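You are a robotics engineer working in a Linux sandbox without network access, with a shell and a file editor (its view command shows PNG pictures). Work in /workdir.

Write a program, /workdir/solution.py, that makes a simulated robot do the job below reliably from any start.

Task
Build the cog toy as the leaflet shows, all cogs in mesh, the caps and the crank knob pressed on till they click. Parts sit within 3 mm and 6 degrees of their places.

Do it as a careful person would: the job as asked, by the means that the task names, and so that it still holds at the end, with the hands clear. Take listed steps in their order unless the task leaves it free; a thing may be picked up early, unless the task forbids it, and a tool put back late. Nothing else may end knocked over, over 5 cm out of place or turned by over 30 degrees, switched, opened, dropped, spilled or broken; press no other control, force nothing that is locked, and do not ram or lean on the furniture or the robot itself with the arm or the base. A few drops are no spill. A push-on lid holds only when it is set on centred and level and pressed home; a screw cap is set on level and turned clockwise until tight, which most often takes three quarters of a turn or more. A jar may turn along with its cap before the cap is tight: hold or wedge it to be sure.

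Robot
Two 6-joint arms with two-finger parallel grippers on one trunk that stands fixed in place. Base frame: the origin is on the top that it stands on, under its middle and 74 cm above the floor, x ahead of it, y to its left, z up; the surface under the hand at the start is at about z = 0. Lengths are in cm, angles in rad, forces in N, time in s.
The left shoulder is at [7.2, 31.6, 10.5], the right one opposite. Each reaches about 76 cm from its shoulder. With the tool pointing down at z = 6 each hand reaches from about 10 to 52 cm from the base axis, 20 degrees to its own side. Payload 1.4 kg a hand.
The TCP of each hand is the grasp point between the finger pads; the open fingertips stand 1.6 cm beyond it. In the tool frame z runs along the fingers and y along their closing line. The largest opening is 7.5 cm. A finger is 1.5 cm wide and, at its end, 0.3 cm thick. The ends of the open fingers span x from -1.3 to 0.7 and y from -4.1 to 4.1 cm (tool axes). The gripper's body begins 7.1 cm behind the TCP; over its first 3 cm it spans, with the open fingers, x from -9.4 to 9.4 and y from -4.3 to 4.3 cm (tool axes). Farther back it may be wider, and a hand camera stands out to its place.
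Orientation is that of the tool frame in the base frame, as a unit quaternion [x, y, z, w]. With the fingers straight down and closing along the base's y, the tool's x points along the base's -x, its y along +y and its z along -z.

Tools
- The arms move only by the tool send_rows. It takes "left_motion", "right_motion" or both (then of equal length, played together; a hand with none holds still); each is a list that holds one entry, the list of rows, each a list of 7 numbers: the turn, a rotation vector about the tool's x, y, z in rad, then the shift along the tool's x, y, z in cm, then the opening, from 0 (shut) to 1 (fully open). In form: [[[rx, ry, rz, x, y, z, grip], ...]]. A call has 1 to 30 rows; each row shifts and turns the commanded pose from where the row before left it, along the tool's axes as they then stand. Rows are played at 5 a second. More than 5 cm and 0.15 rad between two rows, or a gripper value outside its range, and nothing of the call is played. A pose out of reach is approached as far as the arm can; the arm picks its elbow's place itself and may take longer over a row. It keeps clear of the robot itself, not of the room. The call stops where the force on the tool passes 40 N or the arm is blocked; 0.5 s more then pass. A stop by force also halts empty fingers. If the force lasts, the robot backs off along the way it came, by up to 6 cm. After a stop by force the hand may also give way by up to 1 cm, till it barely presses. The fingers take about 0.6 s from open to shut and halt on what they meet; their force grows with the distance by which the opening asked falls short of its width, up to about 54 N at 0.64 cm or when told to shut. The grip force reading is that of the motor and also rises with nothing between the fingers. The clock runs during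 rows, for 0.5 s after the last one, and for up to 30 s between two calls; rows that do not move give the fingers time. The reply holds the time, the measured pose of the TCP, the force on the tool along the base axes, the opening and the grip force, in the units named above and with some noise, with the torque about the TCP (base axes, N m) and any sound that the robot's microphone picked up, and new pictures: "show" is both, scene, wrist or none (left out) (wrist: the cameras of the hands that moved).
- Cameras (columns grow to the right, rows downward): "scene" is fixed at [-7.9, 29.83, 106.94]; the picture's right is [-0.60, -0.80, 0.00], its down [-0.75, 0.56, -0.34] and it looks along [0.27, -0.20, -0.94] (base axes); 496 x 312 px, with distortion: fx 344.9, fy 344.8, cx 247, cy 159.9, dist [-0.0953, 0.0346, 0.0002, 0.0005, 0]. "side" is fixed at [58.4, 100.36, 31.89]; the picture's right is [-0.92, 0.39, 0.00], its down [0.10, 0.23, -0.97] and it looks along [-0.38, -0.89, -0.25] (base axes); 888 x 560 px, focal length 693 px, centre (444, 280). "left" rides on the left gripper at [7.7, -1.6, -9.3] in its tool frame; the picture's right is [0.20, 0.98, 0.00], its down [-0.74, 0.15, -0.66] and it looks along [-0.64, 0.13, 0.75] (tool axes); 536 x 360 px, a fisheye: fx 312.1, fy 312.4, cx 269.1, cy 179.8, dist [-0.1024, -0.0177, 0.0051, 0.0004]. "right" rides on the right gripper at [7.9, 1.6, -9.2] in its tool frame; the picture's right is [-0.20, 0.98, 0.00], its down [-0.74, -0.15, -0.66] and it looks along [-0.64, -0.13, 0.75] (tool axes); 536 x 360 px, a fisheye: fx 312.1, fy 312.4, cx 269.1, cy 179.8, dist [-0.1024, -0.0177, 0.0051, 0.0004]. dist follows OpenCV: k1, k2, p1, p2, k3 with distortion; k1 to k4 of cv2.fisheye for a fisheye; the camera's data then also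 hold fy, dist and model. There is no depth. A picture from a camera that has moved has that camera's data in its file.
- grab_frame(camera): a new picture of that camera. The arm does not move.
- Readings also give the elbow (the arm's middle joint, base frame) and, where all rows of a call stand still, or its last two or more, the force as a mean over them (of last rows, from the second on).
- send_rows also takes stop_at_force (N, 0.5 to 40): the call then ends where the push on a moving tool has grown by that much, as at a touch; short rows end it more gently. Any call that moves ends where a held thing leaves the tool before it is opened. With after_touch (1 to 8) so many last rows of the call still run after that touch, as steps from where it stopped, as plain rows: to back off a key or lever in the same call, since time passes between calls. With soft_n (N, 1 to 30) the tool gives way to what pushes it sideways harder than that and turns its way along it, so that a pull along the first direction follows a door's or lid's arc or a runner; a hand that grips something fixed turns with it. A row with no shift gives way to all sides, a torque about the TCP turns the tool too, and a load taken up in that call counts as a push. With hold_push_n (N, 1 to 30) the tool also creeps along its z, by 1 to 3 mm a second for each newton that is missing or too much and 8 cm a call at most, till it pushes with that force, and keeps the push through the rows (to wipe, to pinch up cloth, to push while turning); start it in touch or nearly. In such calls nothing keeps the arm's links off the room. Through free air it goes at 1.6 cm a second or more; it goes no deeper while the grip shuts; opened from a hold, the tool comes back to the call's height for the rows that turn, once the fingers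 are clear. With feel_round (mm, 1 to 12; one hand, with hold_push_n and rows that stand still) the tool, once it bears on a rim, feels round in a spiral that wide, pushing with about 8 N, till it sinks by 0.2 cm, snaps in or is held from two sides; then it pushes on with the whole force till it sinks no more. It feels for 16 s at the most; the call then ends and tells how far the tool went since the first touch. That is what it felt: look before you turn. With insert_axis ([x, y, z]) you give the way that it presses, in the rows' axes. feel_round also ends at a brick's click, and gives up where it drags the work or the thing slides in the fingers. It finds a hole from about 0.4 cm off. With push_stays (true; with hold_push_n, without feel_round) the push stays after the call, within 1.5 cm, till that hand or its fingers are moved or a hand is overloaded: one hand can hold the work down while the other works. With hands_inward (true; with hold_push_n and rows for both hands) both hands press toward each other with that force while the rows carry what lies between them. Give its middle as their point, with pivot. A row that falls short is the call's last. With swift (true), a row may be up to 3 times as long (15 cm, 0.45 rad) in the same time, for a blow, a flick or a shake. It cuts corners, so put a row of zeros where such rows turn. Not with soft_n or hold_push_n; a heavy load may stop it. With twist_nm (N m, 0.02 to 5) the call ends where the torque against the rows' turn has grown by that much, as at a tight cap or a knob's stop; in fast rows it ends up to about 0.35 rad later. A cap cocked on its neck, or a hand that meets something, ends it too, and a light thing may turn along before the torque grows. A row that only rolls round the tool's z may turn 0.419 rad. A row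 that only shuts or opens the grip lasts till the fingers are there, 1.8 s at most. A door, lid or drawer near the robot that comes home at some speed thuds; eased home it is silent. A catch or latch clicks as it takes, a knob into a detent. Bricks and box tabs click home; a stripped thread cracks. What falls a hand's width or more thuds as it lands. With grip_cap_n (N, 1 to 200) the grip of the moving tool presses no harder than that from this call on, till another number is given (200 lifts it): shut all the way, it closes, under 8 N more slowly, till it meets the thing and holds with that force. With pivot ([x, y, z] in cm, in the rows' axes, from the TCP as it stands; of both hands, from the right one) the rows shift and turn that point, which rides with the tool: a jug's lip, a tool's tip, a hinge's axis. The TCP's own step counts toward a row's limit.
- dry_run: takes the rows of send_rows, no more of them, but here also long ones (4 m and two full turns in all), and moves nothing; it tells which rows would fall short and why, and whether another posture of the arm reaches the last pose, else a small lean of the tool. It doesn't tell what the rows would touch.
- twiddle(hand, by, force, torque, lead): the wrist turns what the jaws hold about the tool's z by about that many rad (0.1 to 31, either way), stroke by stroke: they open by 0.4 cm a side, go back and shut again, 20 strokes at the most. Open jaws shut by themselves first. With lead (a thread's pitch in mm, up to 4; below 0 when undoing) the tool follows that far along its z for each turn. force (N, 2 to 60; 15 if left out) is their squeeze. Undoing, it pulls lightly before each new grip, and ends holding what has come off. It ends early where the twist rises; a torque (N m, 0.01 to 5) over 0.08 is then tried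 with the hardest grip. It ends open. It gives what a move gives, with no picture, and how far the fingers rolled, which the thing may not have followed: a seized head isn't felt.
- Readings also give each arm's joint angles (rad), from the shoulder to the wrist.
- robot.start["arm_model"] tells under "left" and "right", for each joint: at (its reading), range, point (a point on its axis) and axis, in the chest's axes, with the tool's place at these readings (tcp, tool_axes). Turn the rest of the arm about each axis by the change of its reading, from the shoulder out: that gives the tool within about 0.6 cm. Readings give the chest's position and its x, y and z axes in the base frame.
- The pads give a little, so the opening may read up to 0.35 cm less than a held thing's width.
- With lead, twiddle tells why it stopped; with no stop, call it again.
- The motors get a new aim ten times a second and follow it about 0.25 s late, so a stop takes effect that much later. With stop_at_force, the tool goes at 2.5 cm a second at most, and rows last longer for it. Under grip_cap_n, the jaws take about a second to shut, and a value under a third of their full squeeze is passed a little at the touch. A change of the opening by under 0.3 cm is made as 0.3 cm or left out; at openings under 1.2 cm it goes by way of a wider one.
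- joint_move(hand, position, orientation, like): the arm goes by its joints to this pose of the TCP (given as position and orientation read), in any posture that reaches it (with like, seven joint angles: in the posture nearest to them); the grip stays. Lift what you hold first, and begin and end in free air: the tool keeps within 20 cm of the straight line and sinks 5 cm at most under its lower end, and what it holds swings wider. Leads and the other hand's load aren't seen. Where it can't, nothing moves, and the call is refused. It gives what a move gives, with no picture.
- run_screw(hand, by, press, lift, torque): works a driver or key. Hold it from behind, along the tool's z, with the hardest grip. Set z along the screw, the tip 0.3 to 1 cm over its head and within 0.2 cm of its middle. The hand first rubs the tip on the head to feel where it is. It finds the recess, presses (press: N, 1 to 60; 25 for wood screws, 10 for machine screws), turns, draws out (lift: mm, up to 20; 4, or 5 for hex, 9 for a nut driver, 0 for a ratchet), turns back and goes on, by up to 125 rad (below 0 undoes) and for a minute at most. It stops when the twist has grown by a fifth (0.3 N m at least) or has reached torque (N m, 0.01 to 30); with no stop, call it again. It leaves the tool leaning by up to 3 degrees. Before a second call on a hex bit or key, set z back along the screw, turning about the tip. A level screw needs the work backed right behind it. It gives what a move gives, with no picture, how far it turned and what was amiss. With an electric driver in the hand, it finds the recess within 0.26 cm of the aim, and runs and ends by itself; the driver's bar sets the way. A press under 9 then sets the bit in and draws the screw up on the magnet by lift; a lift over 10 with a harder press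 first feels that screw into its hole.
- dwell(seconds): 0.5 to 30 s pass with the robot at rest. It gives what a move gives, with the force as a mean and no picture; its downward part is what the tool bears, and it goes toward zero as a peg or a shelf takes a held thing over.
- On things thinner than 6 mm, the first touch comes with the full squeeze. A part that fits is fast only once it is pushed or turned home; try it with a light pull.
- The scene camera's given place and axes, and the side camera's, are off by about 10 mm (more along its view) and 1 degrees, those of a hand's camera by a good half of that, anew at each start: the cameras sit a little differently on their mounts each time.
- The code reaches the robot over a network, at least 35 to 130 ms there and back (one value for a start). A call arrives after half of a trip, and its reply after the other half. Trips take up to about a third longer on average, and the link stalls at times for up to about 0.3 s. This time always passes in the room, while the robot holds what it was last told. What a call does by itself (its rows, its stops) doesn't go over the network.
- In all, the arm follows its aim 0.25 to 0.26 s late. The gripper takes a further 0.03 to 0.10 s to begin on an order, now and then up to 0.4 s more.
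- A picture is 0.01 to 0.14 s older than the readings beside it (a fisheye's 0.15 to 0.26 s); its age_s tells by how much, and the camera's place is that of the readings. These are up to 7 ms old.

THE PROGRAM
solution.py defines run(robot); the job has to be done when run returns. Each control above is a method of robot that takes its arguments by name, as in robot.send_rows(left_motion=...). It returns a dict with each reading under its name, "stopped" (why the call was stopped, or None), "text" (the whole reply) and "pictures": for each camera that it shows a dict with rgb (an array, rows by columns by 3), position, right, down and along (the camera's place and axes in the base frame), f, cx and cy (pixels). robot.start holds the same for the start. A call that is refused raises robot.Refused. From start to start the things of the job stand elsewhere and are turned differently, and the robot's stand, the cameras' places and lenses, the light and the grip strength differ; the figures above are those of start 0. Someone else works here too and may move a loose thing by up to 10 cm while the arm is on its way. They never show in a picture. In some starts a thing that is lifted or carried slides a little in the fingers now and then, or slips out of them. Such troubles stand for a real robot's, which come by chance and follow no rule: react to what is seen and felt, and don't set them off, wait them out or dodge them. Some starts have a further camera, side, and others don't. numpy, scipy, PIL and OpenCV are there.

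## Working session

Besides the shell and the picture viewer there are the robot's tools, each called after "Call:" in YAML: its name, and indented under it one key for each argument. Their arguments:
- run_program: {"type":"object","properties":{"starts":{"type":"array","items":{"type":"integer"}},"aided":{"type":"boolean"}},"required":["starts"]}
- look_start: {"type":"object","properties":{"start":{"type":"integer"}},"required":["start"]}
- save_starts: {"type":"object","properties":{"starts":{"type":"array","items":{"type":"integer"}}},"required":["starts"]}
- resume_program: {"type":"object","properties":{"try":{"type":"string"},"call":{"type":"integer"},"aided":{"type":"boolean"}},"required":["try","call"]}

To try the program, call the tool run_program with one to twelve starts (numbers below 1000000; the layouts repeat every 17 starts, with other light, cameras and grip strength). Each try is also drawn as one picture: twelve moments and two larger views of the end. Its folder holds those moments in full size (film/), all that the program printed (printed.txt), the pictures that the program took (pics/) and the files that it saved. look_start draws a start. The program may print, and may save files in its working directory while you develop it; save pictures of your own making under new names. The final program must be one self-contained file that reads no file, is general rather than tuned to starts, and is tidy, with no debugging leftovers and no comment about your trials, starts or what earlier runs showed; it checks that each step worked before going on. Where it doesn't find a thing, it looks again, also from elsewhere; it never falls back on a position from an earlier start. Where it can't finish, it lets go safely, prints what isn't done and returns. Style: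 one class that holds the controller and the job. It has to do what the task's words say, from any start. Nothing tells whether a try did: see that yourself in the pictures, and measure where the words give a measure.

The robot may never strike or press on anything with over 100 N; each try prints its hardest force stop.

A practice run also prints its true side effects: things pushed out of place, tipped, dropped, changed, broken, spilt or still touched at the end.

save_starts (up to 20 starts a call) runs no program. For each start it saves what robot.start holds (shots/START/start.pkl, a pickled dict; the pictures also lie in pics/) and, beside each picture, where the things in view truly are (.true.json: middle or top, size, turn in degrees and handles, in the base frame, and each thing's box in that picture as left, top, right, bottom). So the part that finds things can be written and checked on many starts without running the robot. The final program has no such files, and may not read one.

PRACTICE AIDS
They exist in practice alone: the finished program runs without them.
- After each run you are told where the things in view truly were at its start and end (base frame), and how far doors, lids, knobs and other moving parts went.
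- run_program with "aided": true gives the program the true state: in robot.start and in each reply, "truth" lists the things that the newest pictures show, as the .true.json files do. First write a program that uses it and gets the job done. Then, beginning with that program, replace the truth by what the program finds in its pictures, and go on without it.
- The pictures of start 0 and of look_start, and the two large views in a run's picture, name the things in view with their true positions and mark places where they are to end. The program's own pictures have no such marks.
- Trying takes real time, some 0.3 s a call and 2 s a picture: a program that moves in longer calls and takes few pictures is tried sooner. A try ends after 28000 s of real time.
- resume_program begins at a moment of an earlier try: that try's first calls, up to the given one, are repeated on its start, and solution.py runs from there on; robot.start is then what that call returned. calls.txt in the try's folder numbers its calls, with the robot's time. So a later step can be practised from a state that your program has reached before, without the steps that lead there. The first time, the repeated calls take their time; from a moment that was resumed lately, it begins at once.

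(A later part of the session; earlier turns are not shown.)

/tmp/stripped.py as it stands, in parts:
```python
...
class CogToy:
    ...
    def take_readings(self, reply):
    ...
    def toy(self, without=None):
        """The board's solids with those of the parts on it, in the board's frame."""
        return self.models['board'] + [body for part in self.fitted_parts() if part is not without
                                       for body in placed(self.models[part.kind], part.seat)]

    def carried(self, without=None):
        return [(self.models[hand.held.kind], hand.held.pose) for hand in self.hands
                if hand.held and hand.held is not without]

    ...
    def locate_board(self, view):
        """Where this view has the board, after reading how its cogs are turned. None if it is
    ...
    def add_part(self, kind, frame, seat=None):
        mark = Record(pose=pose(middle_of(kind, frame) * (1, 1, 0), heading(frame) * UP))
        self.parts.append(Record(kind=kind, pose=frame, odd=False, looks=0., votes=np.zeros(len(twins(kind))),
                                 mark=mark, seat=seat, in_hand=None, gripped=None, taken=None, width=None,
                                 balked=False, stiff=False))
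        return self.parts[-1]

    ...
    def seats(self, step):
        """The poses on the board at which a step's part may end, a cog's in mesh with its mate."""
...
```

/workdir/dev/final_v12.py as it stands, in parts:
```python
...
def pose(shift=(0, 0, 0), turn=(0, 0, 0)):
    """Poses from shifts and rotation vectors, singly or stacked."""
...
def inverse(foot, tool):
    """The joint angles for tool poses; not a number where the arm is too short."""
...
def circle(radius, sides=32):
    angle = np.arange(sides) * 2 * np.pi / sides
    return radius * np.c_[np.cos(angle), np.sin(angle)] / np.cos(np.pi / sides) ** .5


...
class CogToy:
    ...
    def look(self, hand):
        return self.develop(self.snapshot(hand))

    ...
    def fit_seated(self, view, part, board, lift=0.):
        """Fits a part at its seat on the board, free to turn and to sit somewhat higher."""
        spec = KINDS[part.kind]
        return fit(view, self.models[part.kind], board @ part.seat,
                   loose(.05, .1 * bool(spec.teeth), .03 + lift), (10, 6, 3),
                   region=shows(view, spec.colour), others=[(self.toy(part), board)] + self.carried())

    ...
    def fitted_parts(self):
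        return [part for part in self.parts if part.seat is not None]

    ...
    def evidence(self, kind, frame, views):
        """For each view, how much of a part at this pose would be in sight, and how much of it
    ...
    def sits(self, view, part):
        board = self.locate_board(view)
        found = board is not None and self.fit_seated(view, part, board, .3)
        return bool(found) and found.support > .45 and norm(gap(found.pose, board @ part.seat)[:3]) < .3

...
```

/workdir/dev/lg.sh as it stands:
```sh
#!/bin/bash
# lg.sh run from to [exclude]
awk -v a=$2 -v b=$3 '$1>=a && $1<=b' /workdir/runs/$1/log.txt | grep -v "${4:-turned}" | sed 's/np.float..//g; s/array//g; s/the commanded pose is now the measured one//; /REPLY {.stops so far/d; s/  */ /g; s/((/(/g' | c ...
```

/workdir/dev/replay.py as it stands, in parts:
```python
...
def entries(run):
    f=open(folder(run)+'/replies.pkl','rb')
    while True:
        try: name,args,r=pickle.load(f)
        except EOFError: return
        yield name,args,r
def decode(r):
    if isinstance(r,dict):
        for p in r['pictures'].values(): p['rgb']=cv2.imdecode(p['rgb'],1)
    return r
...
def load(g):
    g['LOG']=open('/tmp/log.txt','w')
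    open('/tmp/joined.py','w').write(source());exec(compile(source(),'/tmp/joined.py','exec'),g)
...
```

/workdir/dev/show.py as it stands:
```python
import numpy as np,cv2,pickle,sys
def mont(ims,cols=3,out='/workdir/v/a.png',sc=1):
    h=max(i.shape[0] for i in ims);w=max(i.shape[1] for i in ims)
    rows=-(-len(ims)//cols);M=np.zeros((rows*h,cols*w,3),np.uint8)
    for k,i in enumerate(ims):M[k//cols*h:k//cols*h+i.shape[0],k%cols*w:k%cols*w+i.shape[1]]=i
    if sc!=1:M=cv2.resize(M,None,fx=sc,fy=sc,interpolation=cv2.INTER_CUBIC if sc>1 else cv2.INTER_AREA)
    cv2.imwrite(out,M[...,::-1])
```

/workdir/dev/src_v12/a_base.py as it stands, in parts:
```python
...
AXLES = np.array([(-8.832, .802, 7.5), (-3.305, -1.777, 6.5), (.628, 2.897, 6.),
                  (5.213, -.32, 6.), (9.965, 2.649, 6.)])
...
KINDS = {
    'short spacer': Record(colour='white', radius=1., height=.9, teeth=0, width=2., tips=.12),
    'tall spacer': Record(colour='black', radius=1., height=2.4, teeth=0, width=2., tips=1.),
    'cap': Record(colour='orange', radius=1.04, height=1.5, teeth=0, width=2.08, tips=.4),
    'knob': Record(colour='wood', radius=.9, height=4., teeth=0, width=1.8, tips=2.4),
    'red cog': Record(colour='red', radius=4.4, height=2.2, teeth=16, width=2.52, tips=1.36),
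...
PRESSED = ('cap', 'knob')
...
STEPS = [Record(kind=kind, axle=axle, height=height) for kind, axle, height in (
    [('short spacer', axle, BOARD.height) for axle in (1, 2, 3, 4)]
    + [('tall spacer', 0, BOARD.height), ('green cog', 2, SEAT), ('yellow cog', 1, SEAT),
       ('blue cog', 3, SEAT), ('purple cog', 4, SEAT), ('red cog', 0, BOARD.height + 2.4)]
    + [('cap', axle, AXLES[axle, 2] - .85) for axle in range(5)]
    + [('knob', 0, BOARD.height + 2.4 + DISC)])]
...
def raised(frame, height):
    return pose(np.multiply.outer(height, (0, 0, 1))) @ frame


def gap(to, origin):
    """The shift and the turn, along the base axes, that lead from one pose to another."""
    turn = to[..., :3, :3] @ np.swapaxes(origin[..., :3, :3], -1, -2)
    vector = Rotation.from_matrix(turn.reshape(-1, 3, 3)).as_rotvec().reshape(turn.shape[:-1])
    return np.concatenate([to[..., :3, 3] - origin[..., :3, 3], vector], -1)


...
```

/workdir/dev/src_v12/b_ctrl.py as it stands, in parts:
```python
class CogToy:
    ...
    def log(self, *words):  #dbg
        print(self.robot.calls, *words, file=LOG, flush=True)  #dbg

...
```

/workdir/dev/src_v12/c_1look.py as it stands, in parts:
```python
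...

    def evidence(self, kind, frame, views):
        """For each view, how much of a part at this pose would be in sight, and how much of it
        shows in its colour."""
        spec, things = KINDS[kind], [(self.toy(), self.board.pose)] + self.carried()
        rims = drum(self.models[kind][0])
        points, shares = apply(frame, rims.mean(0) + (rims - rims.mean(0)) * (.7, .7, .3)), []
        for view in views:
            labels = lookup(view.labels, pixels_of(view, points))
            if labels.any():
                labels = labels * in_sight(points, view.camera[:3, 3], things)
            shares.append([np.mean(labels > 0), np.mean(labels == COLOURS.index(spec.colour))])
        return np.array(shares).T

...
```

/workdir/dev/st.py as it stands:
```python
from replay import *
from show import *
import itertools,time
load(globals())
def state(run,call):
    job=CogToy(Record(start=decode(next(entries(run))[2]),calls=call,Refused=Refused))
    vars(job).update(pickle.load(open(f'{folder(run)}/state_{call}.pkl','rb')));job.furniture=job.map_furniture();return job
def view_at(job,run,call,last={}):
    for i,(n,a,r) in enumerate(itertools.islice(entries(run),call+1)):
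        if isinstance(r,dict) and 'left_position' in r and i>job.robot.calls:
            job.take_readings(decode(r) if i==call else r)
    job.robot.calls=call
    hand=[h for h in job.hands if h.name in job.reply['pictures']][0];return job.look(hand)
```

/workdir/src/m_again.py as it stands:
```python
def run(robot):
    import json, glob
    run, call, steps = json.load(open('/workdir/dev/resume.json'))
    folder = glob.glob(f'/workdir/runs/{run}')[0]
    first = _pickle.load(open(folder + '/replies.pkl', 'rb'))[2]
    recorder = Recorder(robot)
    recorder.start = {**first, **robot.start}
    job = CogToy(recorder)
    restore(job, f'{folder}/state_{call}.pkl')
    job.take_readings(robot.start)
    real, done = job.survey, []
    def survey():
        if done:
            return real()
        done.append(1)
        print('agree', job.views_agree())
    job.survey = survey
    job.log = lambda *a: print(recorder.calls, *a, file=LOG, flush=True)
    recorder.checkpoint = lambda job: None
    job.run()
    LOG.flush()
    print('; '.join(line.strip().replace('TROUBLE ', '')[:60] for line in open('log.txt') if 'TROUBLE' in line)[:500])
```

```bash
cd /workdir; dev/lg.sh 048_start7004 97 125; ls runs/048_start7004 | tr '\n' ' '; ls runs/048_start7004/pics | grep png | tail -12 | tr '\n' ' '; diff <(awk '{print $3}' runs/048_start7004/calls.txt | head -115) <(awk '{print $1,$4}' runs/046_start7004/calls.txt | head -0) >/dev/null; paste <(sed -n 96,123p runs/048_start7004/calls.txt) <(sed -n 96,123p runs/046_start7004/calls.txt); cat dev/replay.py
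```

```text
97 glide [ 0. 0. -0.76] miss [0.02 0.03 0.03] [-0.09 -0.07 0.07] F [-0.3, -0.8, 0.6]
99 glide [0. 0. 3.37] miss [-0.08 0.06 -0.44] [ 0.44 0.5 -0.04] F [0.4, -0.1, -0.7]
99 board 0.83 249 [-0.07 0.01 -0.04 -0. 0. -0. ] [0.01 0.01 0.02]
99 check (0.72), 61, ([ 0.02, 0.09, 0.32, -0. , 0. , 0. ]))
101 travel left [24.72 19.91 14.23] way 1 back 0 rows 10 3.08 1.2
102 board 0.83 517 [-0.02 -0.03 -0. -0. 0. -0. ] [0.02 0.01 0.02]
102 check (0.79), 61, ([-0.01, -0.01, 0.03, -0. , -0. , -0. ]))
102 == short spacer 4 free ([ 31.39, -30.61, 0. ]), 'upright', (2.3)) right board open 3.6 lean 0.0 tilts 20 20
103 travel left [18.02 42.02 14. ] way 1 back 0 rows 11 7.22 1.2
106 travel right [ 31.07 -30.61 5.36] way 1 back 0 rows 6 1.62 1.2
107 hover (0.69), 79, ([-0.1 , 0.03, 0.15, -0. , -0. , -0. ]), ([0.07, 0.01, 0.07])) [ 0. -1.7]
108 glide [-0.08 0.27 -3.1 ] miss [ 0.16 0.18 -0.2 ] [0.06 0.18 0.04] F [0.4, 0.1, 0.2]
109 glide [-0.16 -0.18 -0.6 ] miss [-0.09 0.13 -0.09] [0.05 0.18 0.41] F [-1.2, 1.2, 1.7]
110 gripped 1.97
111 glide [0. 0. 3.5] miss [-0.27 -0.1 -0.37] [-0. 0.46 0. ] F [-0.4, 0.6, -2.3]
111 == short spacer 4 held ([ 31.01, -30.57, 3.25]), 'upright', (1.9)) right board open 2.0 lean -0.0 tilts 20 20
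112 travel right [35.23 11.05 9.48] way 1 back 0 rows 13 1.66 1.13
114 glide [-0.19 0.44 -1.27] miss [ 0.19 0.26 -0.02] [ 0.26 -0.16 0. ] F [0.6, 0.0, 0.5]
114 held 0.7 0 48 [-0.02 -0.02 0.01 -0. 0.01 0. ]
114 board 0.78 472 [-0.15 -0.09 -0.13 -0. 0. -0. ] [0.01 0.02 0.02]
115 glide [-0.36 -0.34 -0.53] miss [ 0. -0.03 -0.81] [-0.8 0.66 -0. ] F [1.4, 0.8, 0.2]
116 glide [-0. 0.03 0.51] miss [0.04 0.12 0.19] [ 0.21 -0.13 0. ] F [-0.5, -1.4, -0.3]
117 glide [-0.04 -0.12 -0.19] miss [-0.04 0. 0.09] [ 0.05 -0.1 -0.02] F [0.0, -0.3, -0.1]
118 glide [ 0. 0. -1.49] miss [ 0.08 -0. 0.91] [ 0.41 -0.3 -0.1 ] F [0.5, 0.4, 2.0]
119 glide [0. 0. 0.56] miss [-0.09 0.04 -0.54] [-0.15 0.06 0.11] F [0.3, -0.3, 0.0]
120 REPLY {'the right tool went since the first touch': [-0.03, 0.02, 0.02]} opening 1.97
120 felt [-0.13 0.21 0.03]
122 glide [0. 0. 5.6] miss [-0.22 0.54 -2.5 ] [-0.25 0.87 0.12] F [0.2, -2.1, 0.5]
123 glide [ 0.22 -0.54 2.5 ] miss [-0.38 0.47 -0.3 ] [0.15 0.79 0.4 ] F [0.1, -0.2, 0.0]
123 board 0.72 512 [-0.11 -0. -0. 0. 0. 0. ] [0.01 0.02 0.02]
123 check (0.53), 60, ([-0.05, 0.01, 0.05, 0. , -0. , 0. ]))
calls.txt film film.png log.txt pics printed.txt replies.pkl solution.py state_102.pkl state_111.pkl state_123.pkl state_44.pkl state_51.pkl state_60.pkl state_69.pkl state_78.pkl state_86.pkl 072_left.png 076_left.png 086_left.png 094_left.png 098_left.png 109_left.png 118_left.png 122_left.png 128_right.png 136_right.png 146_right.png 147_right.png 96 133.0 s send_rows	96 131.3 s send_rows
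97 134.6 s send_rows	97 133.3 s send_rows
98 135.6 s send_rows	98 133.7 s dry_run
99 137.6 s send_rows	99 136.1 s send_rows
100 138.8 s send_rows	100 137.0 s send_rows
101 138.9 s dry_run	101 137.1 s dry_run
102 142.1 s send_rows	102 139.7 s send_rows
103 142.5 s dry_run	103 141.1 s send_rows
104 145.3 s send_rows	104 142.1 s send_rows
105 146.3 s send_rows	105 143.1 s send_rows
106 146.4 s dry_run	106 144.6 s send_rows
107 148.7 s send_rows	107 144.7 s dry_run
108 150.4 s send_rows	108 148.1 s send_rows
109 151.4 s send_rows	109 149.5 s send_rows
110 152.3 s send_rows	110 150.6 s send_rows
111 153.9 s send_rows	111 151.6 s send_rows
112 154.0 s dry_run	112 152.6 s send_rows
113 157.4 s send_rows	113 153.6 s send_rows
114 158.8 s send_rows	114 155.5 s send_rows
115 159.9 s send_rows	115 156.5 s send_rows
116 161.0 s send_rows	116 170.1 s send_rows
117 162.0 s send_rows	117 171.4 s send_rows
118 164.0 s send_rows	118 172.4 s send_rows
119 164.9 s send_rows	119 174.6 s send_rows
120 184.5 s send_rows	120 174.8 s dry_run
121 185.9 s send_rows	121 180.0 s send_rows
122 188.3 s send_rows	122 181.2 s send_rows
123 190.1 s send_rows	123 181.3 s dry_run
import pickle,cv2,glob,sys,json
import numpy as np
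np.set_printoptions(precision=2,suppress=True,linewidth=200)
class End(BaseException):pass
class Refused(Exception):pass
def folder(run): return glob.glob(f'/workdir/runs/*{run}')[-1]
def entries(run):
    f=open(folder(run)+'/replies.pkl','rb')
    while True:
        try: name,args,r=pickle.load(f)
        except EOFError: return
        yield name,args,r
def decode(r):
    if isinstance(r,dict):
        for p in r['pictures'].values(): p['rgb']=cv2.imdecode(p['rgb'],1)
    return r
class Replay:
    Refused=Refused
    def __init__(s,run,stop=10**9):
        s.it=entries(run);s.start=decode(next(s.it)[2]);s.calls=0;s.stop=stop
    def __getattr__(s,name):
        def call(**a):
            if s.calls>=s.stop: raise End
            try:n,args,r=next(s.it)
            except StopIteration: raise End
            s.calls+=1
            if n!=name: print('DIVERGED at',s.calls,n,name);raise End
            if isinstance(r,str): raise Refused(r)
            return decode(r)
        return call
def source(): return ''.join(open(f).read() for f in ['/workdir/src/a_base.py','/workdir/src/b_ctrl.py']+sorted(glob.glob('/workdir/src/c_*.py')))
def load(g):
    g['LOG']=open('/tmp/log.txt','w')
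    open('/tmp/joined.py','w').write(source());exec(compile(source(),'/tmp/joined.py','exec'),g)
def truth(start):
    T={}
    for f in glob.glob(f'/workdir/shots/{start%17}/pics/*.true.json'):
        for t in json.load(open(f))['things']: T[t['name'],tuple(t['centre'])]=t
    return list(T.values())
```

```bash
cd /workdir; sed -n 1,40p src/c_1look.py; sed -n 58,91p src/b_ctrl.py; sed -n 199,235p src/b_ctrl.py; sed -n 137,160p src/c_2job.py; cat > solution.py <<'E'
def run(robot):
    s = robot.start
    print({k: v for k, v in s.items() if k.startswith('right') or k in ('text',)})
    robot.grab_frame(camera='right')
    robot.grab_frame(camera='side')
E
```

```text
    # ------------------------------------------------------------ pictures

    def snapshot(self, hand):
        """A view from the hand's camera, with the hand at rest."""
        if hand.name not in (self.reply.get('pictures') or {}):
            self.play_rows(hand, still=1, show='wrist')
        picture = self.reply['pictures'][hand.name]
        axes = np.array([picture['right'], picture['down'], picture['along']], float).T
        camera = pose(picture['position'], Rotation.from_matrix(axes).as_rotvec())
        shot = Record(index=hand.index, foot=hand.foot, angles=hand.angles, play=hand.play,
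                      torques=gravity_torques(hand.angles),
                      mount=inv(forward(hand.foot, hand.angles)) @ camera)
        if hand.mount is None:
            hand.mount = inv(hand.reading) @ camera
            hand.lens = {key: picture[key] for key in ('f', 'fy', 'cx', 'cy', 'dist')}
        return Record(hand=hand, shot=shot, lens=hand.lens, opening=hand.opening,
                      rgb=np.float32(picture['rgb']), camera=self.camera_of(shot))

    def develop(self, view):
        """Masks the fingers and the picture's dark corners, and names the colours."""
        hand, (rows, columns) = view.hand, view.rgb.shape[:2]
        y, x = np.indices((rows, columns))
        rim = np.hypot(x - view.lens['cx'], y - view.lens['cy']) > .45 * columns
        hidden = np.uint8(rim & (view.rgb.max(2) < 20))
        pieces = [np.linspace(*finger[level:level + 2], 4).reshape(-1, 3)
                  for finger in finger_corners(view.opening) for level in range(3)]
        pieces += [np.array([(x, y + dy, z) for x, z in ((.9, -5.6), (-9, -5), (.9, -8))
                             for dy in (0, 1.5)]) for y in np.arange(-6, 5, 1.5)]
        for piece in pieces:
            outline = cv2.convexHull(np.int32(self.in_hand_pixels(hand, piece)))
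            cv2.fillConvexPoly(hidden, outline, 1)
        hidden[[0, -1]] = hidden[:, [0, -1]] = 1
        view.clear = cv2.dilate(hidden, np.ones((7, 7), np.uint8)) == 0
        view.labels = classify(view.rgb, view.clear, hand.chroma)
        return view

    def look(self, hand):
        return self.develop(self.snapshot(hand))

    def true_pose(self, hand, angles, play=0):
        angles = angles + self.bend(hand.index, gravity_torques(angles), play)
        return pose(self.stand[:3], self.stand[3:]) @ forward(hand.foot, angles)

    def tool(self, hand):
        """Where the hand truly is."""
        rest = inv(forward(hand.foot, hand.angles)) @ hand.reading
        return self.true_pose(hand, hand.angles, hand.play) @ rest

    def angles_for(self, hand, tool, play=0, rounds=2):
        """The joint readings at which the hand truly has this pose."""
        true = angles = inverse(hand.foot, inv(pose(self.stand[:3], self.stand[3:])) @ tool)
        for _ in range(rounds):
            angles = true - self.bend(hand.index, gravity_torques(np.nan_to_num(angles)), play)
        return angles

    def camera_of(self, shot, change=np.zeros((3, 6))):
        """Where a hand camera truly was, if need be with stand, joints and mount changed."""
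        stand, mount = self.stand + change[0], self.errors[shot.index, 1] + change[2]
        angles = shot.angles + self.bend(shot.index, shot.torques, shot.play) + change[1]
        return (pose(stand[:3], stand[3:]) @ forward(shot.foot, angles) @ shot.mount
                @ pose(mount[..., :3], mount[..., 3:]))

    def in_hand_pixels(self, hand, points, change=np.zeros(6)):
        mount = self.errors[hand.index, 1] + change
        return project(hand.lens, apply(inv(hand.mount @ pose(mount[:3], mount[3:])), points))

    def note(self, view, found, mark, frame):
        """Keeps a fit, which put a landmark at this pose, for the calibration."""
        covariance = found.covariance + view_noise(view, frame)
        self.sightings.append(Record(
            **vars(view.shot), seen=inv(view.camera) @ frame, offset=found.offset,
            whiten=np.linalg.cholesky(inv(covariance)).T, mark=mark))

    def rows(hand, readings, still=0):
        """The rows that take a hand through these poses, as its readings would tell them."""
        poses = np.concatenate([hand.reading[None], np.reshape(readings, (-1, 4, 4))])
        steps = gap(inv(poses[:-1]) @ poses[1:], np.eye(4))
        steps = np.vstack([np.roll(steps, 3, 1), np.zeros((still, 6))])
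        return [[*map(float, step), float(hand.grip)] for step in steps]

    def reaches(self, hand, path):
        """Asks the robot whether it would follow these joint angles."""
        rows = self.rows(hand, forward(hand.foot, path[::-(len(path) // 30 + 1)][::-1]))
        reply = self.robot.dry_run(**{hand.name + '_motion': [rows]})
        if 'short' in reply['text']:  #dbg
            self.log('  dry', len(rows), reply['text'])  #dbg
        return f'{hand.name} hand would fall short' not in reply

    def play_rows(self, hand, readings=(), still=0, **options):
        """Takes the hand through these poses, and tells why it stopped short, if it did."""
        rows = self.rows(hand, readings, still)
        batches = np.array_split(np.arange(len(rows)), -(-len(rows) // 30))
        for batch in batches:
            show = options.get('show', 'none') if batch is batches[-1] else 'none'
            self.take_readings(self.robot.send_rows(
                **{hand.name + '_motion': [[rows[i] for i in batch]], **options, 'show': show}))
            self.log_reply(hand)  #dbg
            stopped = self.reply['stopped'] or next((key for key in self.reply if 'reach' in key), None)
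            if hand.held and stopped:
                self.take_readings(self.robot.dwell(seconds=.8))
                self.log_reply(hand)  #dbg
            if hand.held and hand.opening < .6 * hand.held.width:
                part, hand.held = hand.held, None
                self.forget(part)
                self.set_grip(hand, part.width + 1.1)
                raise RuntimeError(f'the {part.kind} slipped out of the fingers')
            if stopped:
                return stopped
        return None

    def seats(self, step):
        """The poses on the board at which a step's part may end, a cog's in mesh with its mate."""
        spot, teeth = AXLES[step.axle] * (1, 1, 0), KINDS[step.kind].teeth
        fitted = {part.kind: part.seat for part in self.fitted_parts()}
        yaws = np.arange(24) * np.pi / 12
        if step.kind == 'knob':
            spot = apply(fitted['red cog'], np.array([[PIN.offset, 0, 0]]))[0] * (1, 1, 0)
        if step.kind in MATES:
            mate, count = MATES[step.kind]
            line = np.arctan2(*(spot - fitted[mate][:3, 3])[1::-1])
            turned = count * (line - heading(fitted[mate])) - np.pi
            yaws = line + np.pi + (turned + 2 * np.pi * np.arange(teeth)) / teeth
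        return pose(spot + step.height * UP, np.outer(yaws, UP))

    @staticmethod
    def span(step):
        """The height of the peg's top over the part's seat, and the height where it is let go."""
        top = PIN.height if step.kind == 'knob' else AXLES[step.axle, 2] - step.height
        return top, max(0., top - KINDS[step.kind].height - .8) if 'spacer' in step.kind else 0.

    def plan_fitting(self, part, step, ground):
        top, end = self.span(step)
        goals = raised(self.board.pose @ self.seats(step), end)
        return self.plans(part, goals[None], top + 1.6 - end, ground, True)[0]
```

Call:
resume_program:
  try: "046_start7004"
  call: 116
  aided: true

```text
start 7004: the program ran to its end; ended at 170 s after 2 calls; force stops 0; side effects: cog base is still touched; cog spacer4 is still touched; picture: runs/049_start7004/film.png
truly, at the start (base frame, cm): cog board middle [30.8, 21.1, 3.7], turned -82.0 degrees; red cog middle [16.3, -11.4, 1.1], turned 36.0 degrees; tall spacer middle [19.4, 59.5, 1.2], turned 150.0 degrees; yellow cog middle [13.2, 9.7, 1.4], turned 172.0 degrees; short spacer middle [49.7, 50.8, 0.5], turned -96.0 degrees; green cog middle [41.3, -0.9, 1.1], turned 9.0 degrees; short spacer middle [16.8, 18.0, 0.5], turned 142.0 degrees; blue cog middle [28.6, 45.5, 1.1], turned -111.0 degrees; short spacer middle [4.2, 8.7, 0.5], turned 146.0 degrees; purple cog middle [20.7, -23.9, 1.1], turned 122.0 degrees; short spacer middle [31.1, -30.2, 0.5], turned 15.0 degrees; axle cap middle [35.7, 58.7, 0.8], turned 93.0 degrees; axle cap middle [47.1, 38.9, 0.8], turned -16.0 degrees; axle cap middle [39.9, 46.3, 0.8], turned 10.0 degrees; axle cap middle [53.4, -18.2, 0.8], turned 172.0 degrees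; axle cap middle [28.0, -14.8, 0.8], turned 52.0 degrees
truly, at the end (base frame, cm): cog board middle [30.8, 21.1, 3.7], turned -82.0 degrees; red cog middle [16.3, -11.4, 1.1], turned 36.0 degrees; tall spacer middle [19.4, 59.5, 1.2], turned 150.0 degrees; yellow cog middle [13.2, 9.7, 1.4], turned 172.0 degrees; short spacer middle [31.2, 16.0, 2.5], turned 179.0 degrees; green cog middle [41.3, -0.9, 1.1], turned 9.0 degrees; short spacer middle [28.7, 24.1, 2.5], turned 148.0 degrees; blue cog middle [28.6, 45.5, 1.1], turned -111.0 degrees; short spacer middle [33.8, 20.9, 2.5], turned 137.0 degrees; purple cog middle [20.7, -23.9, 1.1], turned 122.0 degrees; short spacer middle [36.3, 12.4, 4.9], turned 66.0 degrees; axle cap middle [35.7, 58.7, 0.8], turned 93.0 degrees; axle cap middle [47.1, 38.9, 0.8], turned -16.0 degrees; axle cap middle [39.9, 46.3, 0.8], turned 10.0 degrees; axle cap middle [53.4, -18.2, 0.8], turned 172.0 degrees; crank knob middle [27.8, -8.7, 0.9], turned -97.0 degrees
{'text': "time: 170.1\nleft_position: [17.83, 41.59, 13.89]\nleft_orientation: [-0.377, 0.924, 0.022, 0.066]\nleft_force: [-0.2, 0.6, -0.2]\nleft_mean force: [0.4, 0.11, 0.23]\nleft_moment: [-0.01, 0.0, 0.03]\nleft_opening: 3.04\nleft_grasp_force: 0.1\nleft_joint angles: [-0.784, -0.367, 0.0, 2.053, 1.316, 1.56, -0.009]\nleft_elbow: [0.71, 24.71, 35.2]\nright_position: [36.11, 11.86, 6.4]\nright_orientation: [-0.426, 0.882, 0.09, 0.181]\nright_force: [0.3, -1.3, -0.1]\nright_mean force: [-1.62, -1.9, 5.97]\nright_moment: [-0.03, -0.02, 0.01]\nright_opening: 1.97\nright_grasp_force: 53.9\nright_joint angles: [0.948, 0.799, 0.0, 0.96, 0.976, 1.585, 0.045]\nright_elbow: [18.2, -13.0, 28.88]\nright joints allow a turn about the tool's z of: [2.094, -2.094]\nthe right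 tool went since the first touch: [1.2, 0.7, -1.45]\nchest position: [-0.0, 0.0, 10.51]\nchest axes: [[1.0, 0.0, 0.0], [0.0, 1.0, 0.0], [0.0, 0.0, 1.0]]", 'right_position': [36.11, 11.86, 6.4], 'right_orientation': [-0.426, 0.882, 0.09, 0.181], 'right_force': [0.3, -1.3, -0.1], 'right_mean force': [-1.62, -1.9, 5.97], 'right_moment': [-0.03, -0.02, 0.01], 'right_opening': 1.97, 'right_grasp_force': 53.9, 'right_joint angles': [0.948, 0.799, 0.0, 0.96, 0.976, 1.585, 0.045], 'right_elbow': [18.2, -13.0, 28.88], "right joints allow a turn about the tool's z of": [2.094, -2.094]}
```

```bash
cd /workdir; cp dev/final_v12.py solution.py; cat > dev/t_sit.py <<'E'
from st import *
import json
job=state('048_start7004',123)
part=job.fitted_parts()[-1]
def fake(job,name,opening):
    d='/workdir/runs/046_start7004/pics/'+name
    p=json.load(open(d+'.json'));p['rgb']=cv2.imread(d+'.png')[...,::-1].copy()
    hand=job.hands['right' in name]
    axes=np.array([p['right'],p['down'],p['along']],float).T
    cam=pose(p['position'],Rotation.from_matrix(axes).as_rotvec())
    hand.reading=cam@inv(hand.mount);hand.angles=inverse(hand.foot,hand.reading);hand.opening=opening
    job.reply={'pictures':{hand.name:p}}
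    return job.look(hand)
job.log=lambda *a:print(*a)
if __name__=='__main__':
  ims=[]
  for n,o in (('143_right',3.05),('149_left',7.49),('151_left',7.49)):
    v=fake(job,n,o);print(n,job.sits(v,part))
    f=job.fit_seated(v,part,job.board.pose,.3)
    print('evidence',job.evidence(part.kind,job.board.pose@part.seat,[v]).T)
    im=cv2.resize(np.uint8(v.rgb)[...,::-1],None,fx=6,fy=6,interpolation=cv2.INTER_CUBIC)
    for q,a in zip(f.pixels,f.agree): cv2.circle(im,tuple(np.int32(q*6+3)),2,(0,int(255*a),int(255*(1-a))),-1)
    c=np.int32(f.pixels.mean(0)*6);ims.append(im[max(c[1]-220,0):,max(c[0]-220,0):][:440,:440])
  cv2.imwrite('/workdir/v/a.png',np.hstack(ims))
E
cd dev; python t_sit.py; cd ../runs; grep -h " felt " 02[6-9]_*/log.txt 03*/log.txt 04*/log.txt | wc -l; grep " felt " 02[6-9]_*/log.txt 03*/log.txt 04*/log.txt | sed 's/.log.txt//; s/  */ /g; s/_start/_/' | tr '\n' ';' | cut -c1-5000
```

```text
  board 0.71 509 [ 0.07 -0.1  -0.   -0.   -0.   -0.  ] [0.01 0.02 0.02]
  check (np.float32(0.51), 61, array([ 0.02,  0.01,  0.54, -0.  ,  0.  , -0.  ]))
143_right False
evidence [[0. 0.]]
  board 0.79 543 [-0.03 -0.1  -0.   -0.    0.   -0.  ] [0.02 0.01 0.02]
  check (np.float32(0.45), 61, array([ 0.02,  0.02,  0.55,  0.  ,  0.  , -0.  ]))
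149_left False
evidence [[0. 0.]]
  board 0.75 443 [ 0.01 -0.08 -0.1  -0.   -0.   -0.  ] [0.02 0.01 0.03]
  check (np.float32(0.46), 62, array([-0.03, -0.  , -0.05,  0.  , -0.  ,  0.  ]))
151_left True
evidence [[0. 0.]]
75
026_40:373 felt [ 0.03 -0.04 -0.02];026_41:387 felt [0.25 0.17 0.57];026_42:334 felt [-0.2 -0.17 0.08];027_43:313 felt [-0.1 -0.15 -0. ];027_44:332 felt [0.13 0.01 0.14];027_45:156 felt [-0.14 -0.04 0.18];027_47:77 felt [ 0.26 -0.27 4.11];027_47:333 felt [ 0.02 0.2 -0.02];027_48:99 felt [-0.23 -0.06 0.29];027_49:449 felt [-0.24 0.22 0.6 ];027_50:62 felt [ 0.13 -0.06 0.34];028_1005:63 felt [-0.21 0.12 0.29];028_1006:59 felt [0.46 0.15 4.57];028_1006:203 felt [-0.08 -0.02 0.05];028_1008:136 felt [-0.08 0.06 0.21];028_1009:81 felt [-0.1 -0.01 0.18];028_1010:401 felt [-0.15 -0.07 -0.11];028_1011:368 felt [-0.16 -0.05 0.16];028_1012:313 felt [-0.07 -0.17 -0.01];028_1014:137 felt [-0.23 -0.01 0.35];029_0:112 felt [-0.08 0.16 0. ];029_12:80 felt [-0.02 -0.04 3.83];029_12:109 felt [-0.2 0.14 0.27];029_9:485 felt [ 0.84 -0.35 0.73];029_9:492 felt [0.15 0.08 1.19];029_9:501 felt [ 0.89 -0.51 0.53];029_9:509 felt [-2.27 -2.21 -0.51];029_9:523 felt [-0.13 -0.26 1.04];030_2001:97 felt [-0.24 0.16 0.43];030_2001:366 felt [ 0.11 -0.05 0.81];030_2006:111 felt [-0.11 0.13 0.03];030_2007:256 felt [ 0.02 -0.01 0.03];030_2007:312 felt [ 0.08 0.05 -0.02];030_2008:466 felt [-0.09 -0.1 -0.13];030_2009:358 felt [-0.11 0.1 0.72];030_2011:467 felt [ 0. 0.17 -0.1 ];031_1:77 felt [-0.29 -0.06 0.39];031_1:283 felt [ 0.07 0.13 -0.04];031_1:303 felt [-0.09 -0.03 0.27];031_10:312 felt [-0.19 -0.07 0.06];031_12:106 felt [-0.05 0.17 0.24];031_4:111 felt [0.34 0.15 4.22];031_7:117 felt [-0.06 0.25 0.44];031_7:256 felt [-0.1 0.02 -0.07];032_12:404 felt [0.24 0.16 0.6 ];032_13:551 felt [-0.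 0.07 0.01];032_7:249 felt [-0.16 -0.09 -0.06];032_7:331 felt [ 0.12 -0.17 -0.09];035_7:32 felt [0.04 0.22 0.32];035_7:56 felt [0.04 0.15 0.4 ];035_7:63 felt [ 0.22 0.09 -0.2 ];036_1:300 felt [-0.06 -0.1 0.27];036_11:344 felt [-0.06 -0.18 -0.15];036_6:97 felt [-0.2 -0.01 0.36];036_6:337 felt [ 0.07 0.02 -0.07];036_9:84 felt [-0.09 -0.28 4.2 ];036_9:134 felt [-0.15 -0.07 0.33];036_9:271 felt [-0.06 -0.01 0.01];038_3001:311 felt [-0.03 -0.11 -0.06];038_3002:317 felt [-0.03 -0.09 0.15];038_3003:83 felt [0.09 0.15 4.28];038_3007:392 felt [ 0.09 0.49 -0.09];038_3010:317 felt [ 0.08 0.12 -0.13];038_3010:337 felt [-0.06 -0.07 0.25];040_4002:271 felt [-0.08 -0.02 -0.07];040_4004:99 felt [ 0.09 -0.25 4.14];040_4004:109 felt [-0.21 -0. 0.15];040_4004:344 felt [-0.06 0.19 -0.08];040_4011:84 felt [0.02 0.26 4.16];042_5019:287 felt [ 0.03 0.05 -0.07];042_5020:360 felt [0.11 0.08 0.01];043_6010:411 felt [-0.17 -0.02 0.81];044_1011:338 felt [-0.23 -0.15 0.1 ];044_1011:360 felt [ 0.08 -0.06 0.1 ];048_7004:120 felt [-0.13 0.21 0.03];
```

View /workdir/v/a.png

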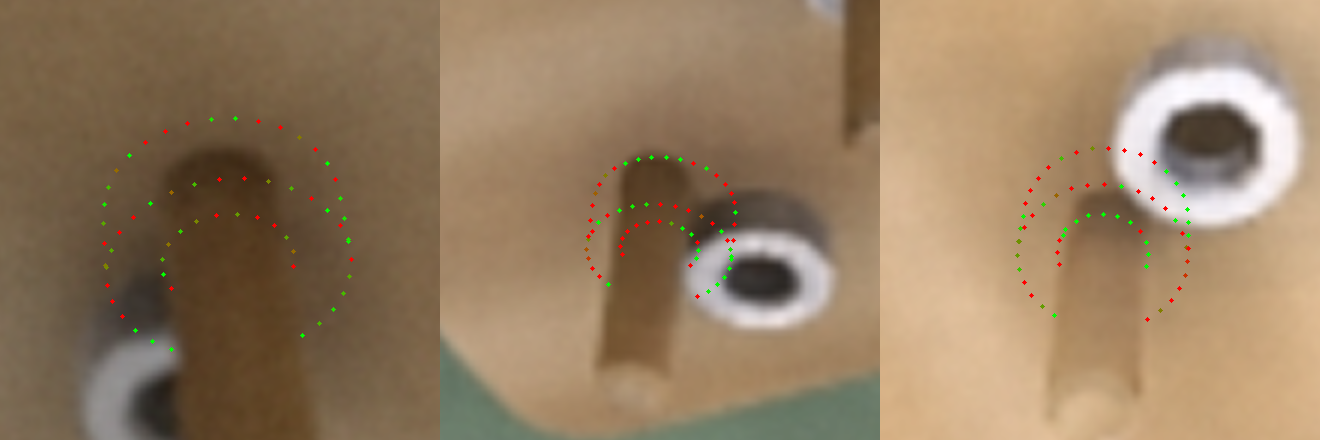

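```bash
cd /workdir; cp -r src dev/src_v12b; python - <<'E'
import sys;sys.path.insert(0,'/workdir/dev');from ed import *
sub(L,'''    def evidence(self, kind, frame, views):
        """For each view, how much of a part at this pose would be in sight, and how much of it
        shows in its colour."""
        spec, things = KINDS[kind], [(self.toy(), self.board.pose)] + self.carried()''','''    def evidence(self, kind, frame, views, part=None):
        """For each view, how much of a part at this pose would be in sight, and how much of it
        shows in its colour."""
        spec, things = KINDS[kind], [(self.toy(part), self.board.pose)] + self.carried()''')
E
grep -n "^def drum" -A12 src/a_base.py; grep -n "^def model" -A32 src/a_base.py; cat > dev/t_sit2.py <<'E'
from st import *
import glob,os,re,sys
out=[]
for d in sys.argv[2:]:
    run=os.path.basename(d)
    calls=sorted({int(l.split()[0]) for l in open(d+'/log.txt') if l.split()[1:2]==['check']})
    states=sorted(int(f.split('_')[-1][:-4]) for f in glob.glob(d+'/state_*.pkl'))
    reps={i:r for i,(n,a,r) in enumerate(entries(run)) if i in calls}
    job=state(run,states[0]);job.log=lambda *a:None
    for c in calls:
        s=min((x for x in states if x>=c),default=None)
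        if s is None: continue
        vars(job).update(pickle.load(open(f'{d}/state_{s}.pkl','rb')))
        before=pickle.load(open(f'{d}/state_{max(x for x in states if x<c)}.pkl','rb'))['parts']
        n=sum(p.seat is not None for p in before)
        if len(job.fitted_parts())!=n+1: continue
        step=STEPS[n];part=min(job.fitted_parts(),key=lambda p:norm(p.seat[:3,3]-(*AXLES[step.axle,:2],step.height)))
        job.take_readings(decode(reps[c]))
        hand=[h for h in job.hands if h.name in job.reply['pictures']][0];v=job.look(hand)
        board=job.locate_board(v)
        if board is None: continue
        def test(part,truth):
            f=job.fit_seated(v,part,board,.3);e=job.evidence(part.kind,board@part.seat,[v],part)[:,0]
            out.append((run,c,part.kind,truth,f.support if f else 0,f.count if f else 0,norm(gap(f.pose,board@part.seat)[:3]) if f else 9,*e))
        test(part,'yes')
        seat=part.seat;part.seat=raised(seat,-1.2);test(part,'high');part.seat=seat
        nxt=STEPS[n+1]
        if nxt.kind not in PRESSED:
            st=job.seats(nxt)[0];test(job.add_part(nxt.kind,board@st,st),'no')
pickle.dump(out,open(sys.argv[1],'wb'))
E
cd dev; export OMP_NUM_THREADS=1; (timeout 550 python t_sit2.py /tmp/s1.pkl ../runs/040_* ../runs/044_* & timeout 550 python t_sit2.py /tmp/s2.pkl ../runs/038_* ../runs/042_* ; wait) 2>&1 | tail
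```

```text
359:def drum(body, margin=0.):
360-    """Points on the two rims of the cylinder round a solid."""
361-    rim = circle(body.radii.max() + margin, 16) + body.at
362-    return np.array([(x, y, z) for x, y in rim for z in (body.bottom, body.top)])
363-
364-
365-def flipped(kind):
366-    return raised(about('x', np.pi), KINDS[kind].height)
367-
368-
369-def twins(kind):
370-    """The turns of a part after which it looks the same, or nearly."""
371-    spec = KINDS[kind]
320:def model(kind):
321-    """A part's solids, with the origin in the middle of the face that goes down."""
322-    spec = KINDS[kind]
323-    chamfer = .11 * ('spacer' in kind)
324-    mouths = [mouth(BORE, chamfer), mouth(BORE, spec.height - chamfer)]
325-    if kind == 'cap':
326-        return [solid(circle(spec.radius), 0, spec.height, rounding=.34), mouths[0]]
327-    if kind == 'knob':
328-        return [solid(circle(spec.radius), 0, spec.height, rounding=.3, levels=8),
329-                mouth(PIN.radius, 0)]
330-    if not spec.teeth:
331-        return [solid(circle(spec.radius), 0, spec.height, hole=BORE)] + mouths
332-    upper = [solid(circle(HUB_RADIUS), DISC, spec.height, levels=2)]
333-    if kind == 'yellow cog':
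334-        upper = [solid(toothed(PINION.teeth), PINION.foot, spec.height, levels=1)]
335-    if kind == 'red cog':
336-        upper += [solid(circle(PIN.radius, 12), DISC, DISC + PIN.height, (PIN.offset, 0), chamfer=.1)]
337-    return [solid(toothed(spec.teeth), 0, DISC, levels=1)] + upper + mouths
338-
339-
340-def board_model():
341-    return [solid(board_outline(), 0, BOARD.height, levels=1)] + [
342-        solid(circle(AXLE_RADIUS, 16), BOARD.height, top, (x, y), chamfer=.15, levels=7)
343-        for x, y, top in AXLES]
344-
345-
346-def solids(shape):
347-    return [body for body in shape if body.radii is not None]
348-
349-
350-def placed(shape, seat):
351-    """A model's solids as they stand at an upright pose."""
352-    return [Record(edges=body.edges @ seat[:3, :3].T + np.outer((1, 0, 0, 0, 0), seat[:3, 3]),
```

```bash
cd /workdir; cat > dev/t_sit3.py <<'E'
import pickle,numpy as np,sys
np.set_printoptions(precision=2,suppress=True,linewidth=200)
o=sum((pickle.load(open(f,'rb')) for f in sys.argv[1:]),[])
for kind in dict.fromkeys(r[2] for r in o):
  for t in ('yes','high','no'):
    a=np.array([r[4:] for r in o if r[2]==kind and r[3]==t],float)
    if not len(a): continue
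    P=lambda x:np.percentile(x,[0,5,50,95,100])
    ok=(a[:,0]>.45)&(a[:,2]<.3);vis=a[:,3]>.1
    print(f'{kind:13}{t:5}n={len(a):3} pass={ok.sum():3} sup',P(a[:,0]),'seen',P(a[:,3])[[0,1,2]],'ratio',P(a[vis,4]/a[vis,3]) if vis.any() else '', 'suppass',P(a[ok,0])[[0,-1]] if ok.any() else '')
E
python dev/t_sit3.py /tmp/s1.pkl /tmp/s2.pkl
```

```text
short spacer yes  n=121 pass=120 sup [0.52 0.55 0.7  0.8  0.85] seen [0.69 0.75 0.75] ratio [0.81 0.88 0.92 1.   1.  ] suppass [0.52 0.85]
short spacer high n=121 pass=  0 sup [0. 0. 0. 0. 0.] seen [0. 0. 0.] ratio  suppass 
short spacer no   n= 90 pass= 53 sup [0.   0.12 0.49 0.6  0.7 ] seen [0.   0.15 0.75] ratio [0. 0. 0. 0. 0.] suppass [0.46 0.7 ]
tall spacer  yes  n= 31 pass= 30 sup [0.45 0.81 0.86 0.93 0.97] seen [0.69 0.75 0.75] ratio [0.67 0.69 0.85 0.98 1.  ] suppass [0.8  0.97]
tall spacer  high n= 31 pass=  0 sup [0.78 0.82 0.87 0.92 0.97] seen [0.34 0.38 0.38] ratio [0.33 0.42 0.75 1.   1.  ] suppass 
tall spacer  no   n= 31 pass= 12 sup [0.   0.   0.   0.57 0.59] seen [0. 0. 0.] ratio [0. 0. 0. 0. 0.] suppass [0.45 0.59]
green cog    yes  n= 30 pass= 30 sup [0.67 0.7  0.77 0.83 0.84] seen [0.88 0.88 0.97] ratio [0.7  0.72 0.92 0.97 1.  ] suppass [0.67 0.84]
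green cog    high n= 30 pass=  2 sup [0.5  0.6  0.77 0.82 0.84] seen [0.88 0.88 0.89] ratio [0.67 0.71 0.78 0.85 0.9 ] suppass [0.5  0.54]
green cog    no   n= 31 pass=  4 sup [0.   0.   0.35 0.5  0.55] seen [0.   0.   0.88] ratio [0. 0. 0. 0. 0.] suppass [0.45 0.55]
yellow cog   yes  n= 30 pass= 30 sup [0.82 0.86 0.89 0.93 0.94] seen [0.94 0.97 1.  ] ratio [0.94 0.97 1.   1.   1.  ] suppass [0.82 0.94]
yellow cog   high n= 30 pass=  0 sup [0.81 0.83 0.89 0.92 0.94] seen [0.88 0.88 0.94] ratio [0.8  0.86 0.93 0.97 1.  ] suppass 
yellow cog   no   n= 30 pass=  6 sup [0.25 0.26 0.35 0.53 0.58] seen [0.38 0.47 0.78] ratio [0. 0. 0. 0. 0.] suppass [0.48 0.58]
blue cog     yes  n= 30 pass= 30 sup [0.71 0.72 0.79 0.84 0.84] seen [0.91 0.94 1.  ] ratio [0.88 0.89 0.94 0.99 1.  ] suppass [0.71 0.84]
blue cog     high n= 30 pass=  0 sup [0.38 0.69 0.78 0.84 0.84] seen [0.88 0.88 0.94] ratio [0.7  0.71 0.8  0.91 0.93] suppass 
blue cog     no   n= 30 pass=  5 sup [0.   0.3  0.39 0.51 0.53] seen [0.   0.47 0.62] ratio [0. 0. 0. 0. 0.] suppass [0.46 0.53]
purple cog   yes  n= 30 pass= 30 sup [0.68 0.7  0.76 0.82 0.82] seen [0.88 0.9  0.97] ratio [0.63 0.69 0.87 0.97 1.  ] suppass [0.68 0.82]
purple cog   high n= 30 pass=  3 sup [0.4  0.46 0.75 0.8  0.81] seen [0.81 0.86 0.94] ratio [0.67 0.7  0.77 0.84 0.86] suppass [0.46 0.48]
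purple cog   no   n= 30 pass=  5 sup [0.27 0.28 0.38 0.51 0.54] seen [0.5  0.53 0.78] ratio [0. 0. 0. 0. 0.] suppass [0.47 0.54]
red cog      yes  n= 30 pass= 30 sup [0.65 0.66 0.73 0.79 0.82] seen [0.91 0.94 1.  ] ratio [0.93 0.93 0.97 1.   1.  ] suppass [0.65 0.82]
red cog      high n= 30 pass=  2 sup [0.35 0.39 0.7  0.77 0.8 ] seen [0.88 0.88 0.94] ratio [0.86 0.88 0.97 1.   1.  ] suppass [0.47 0.51]
red cog      no   n= 30 pass=  8 sup [0.   0.   0.35 0.49 0.53] seen [0.   0.   0.45] ratio [0. 0. 0. 0. 0.] suppass [0.45 0.53]
```

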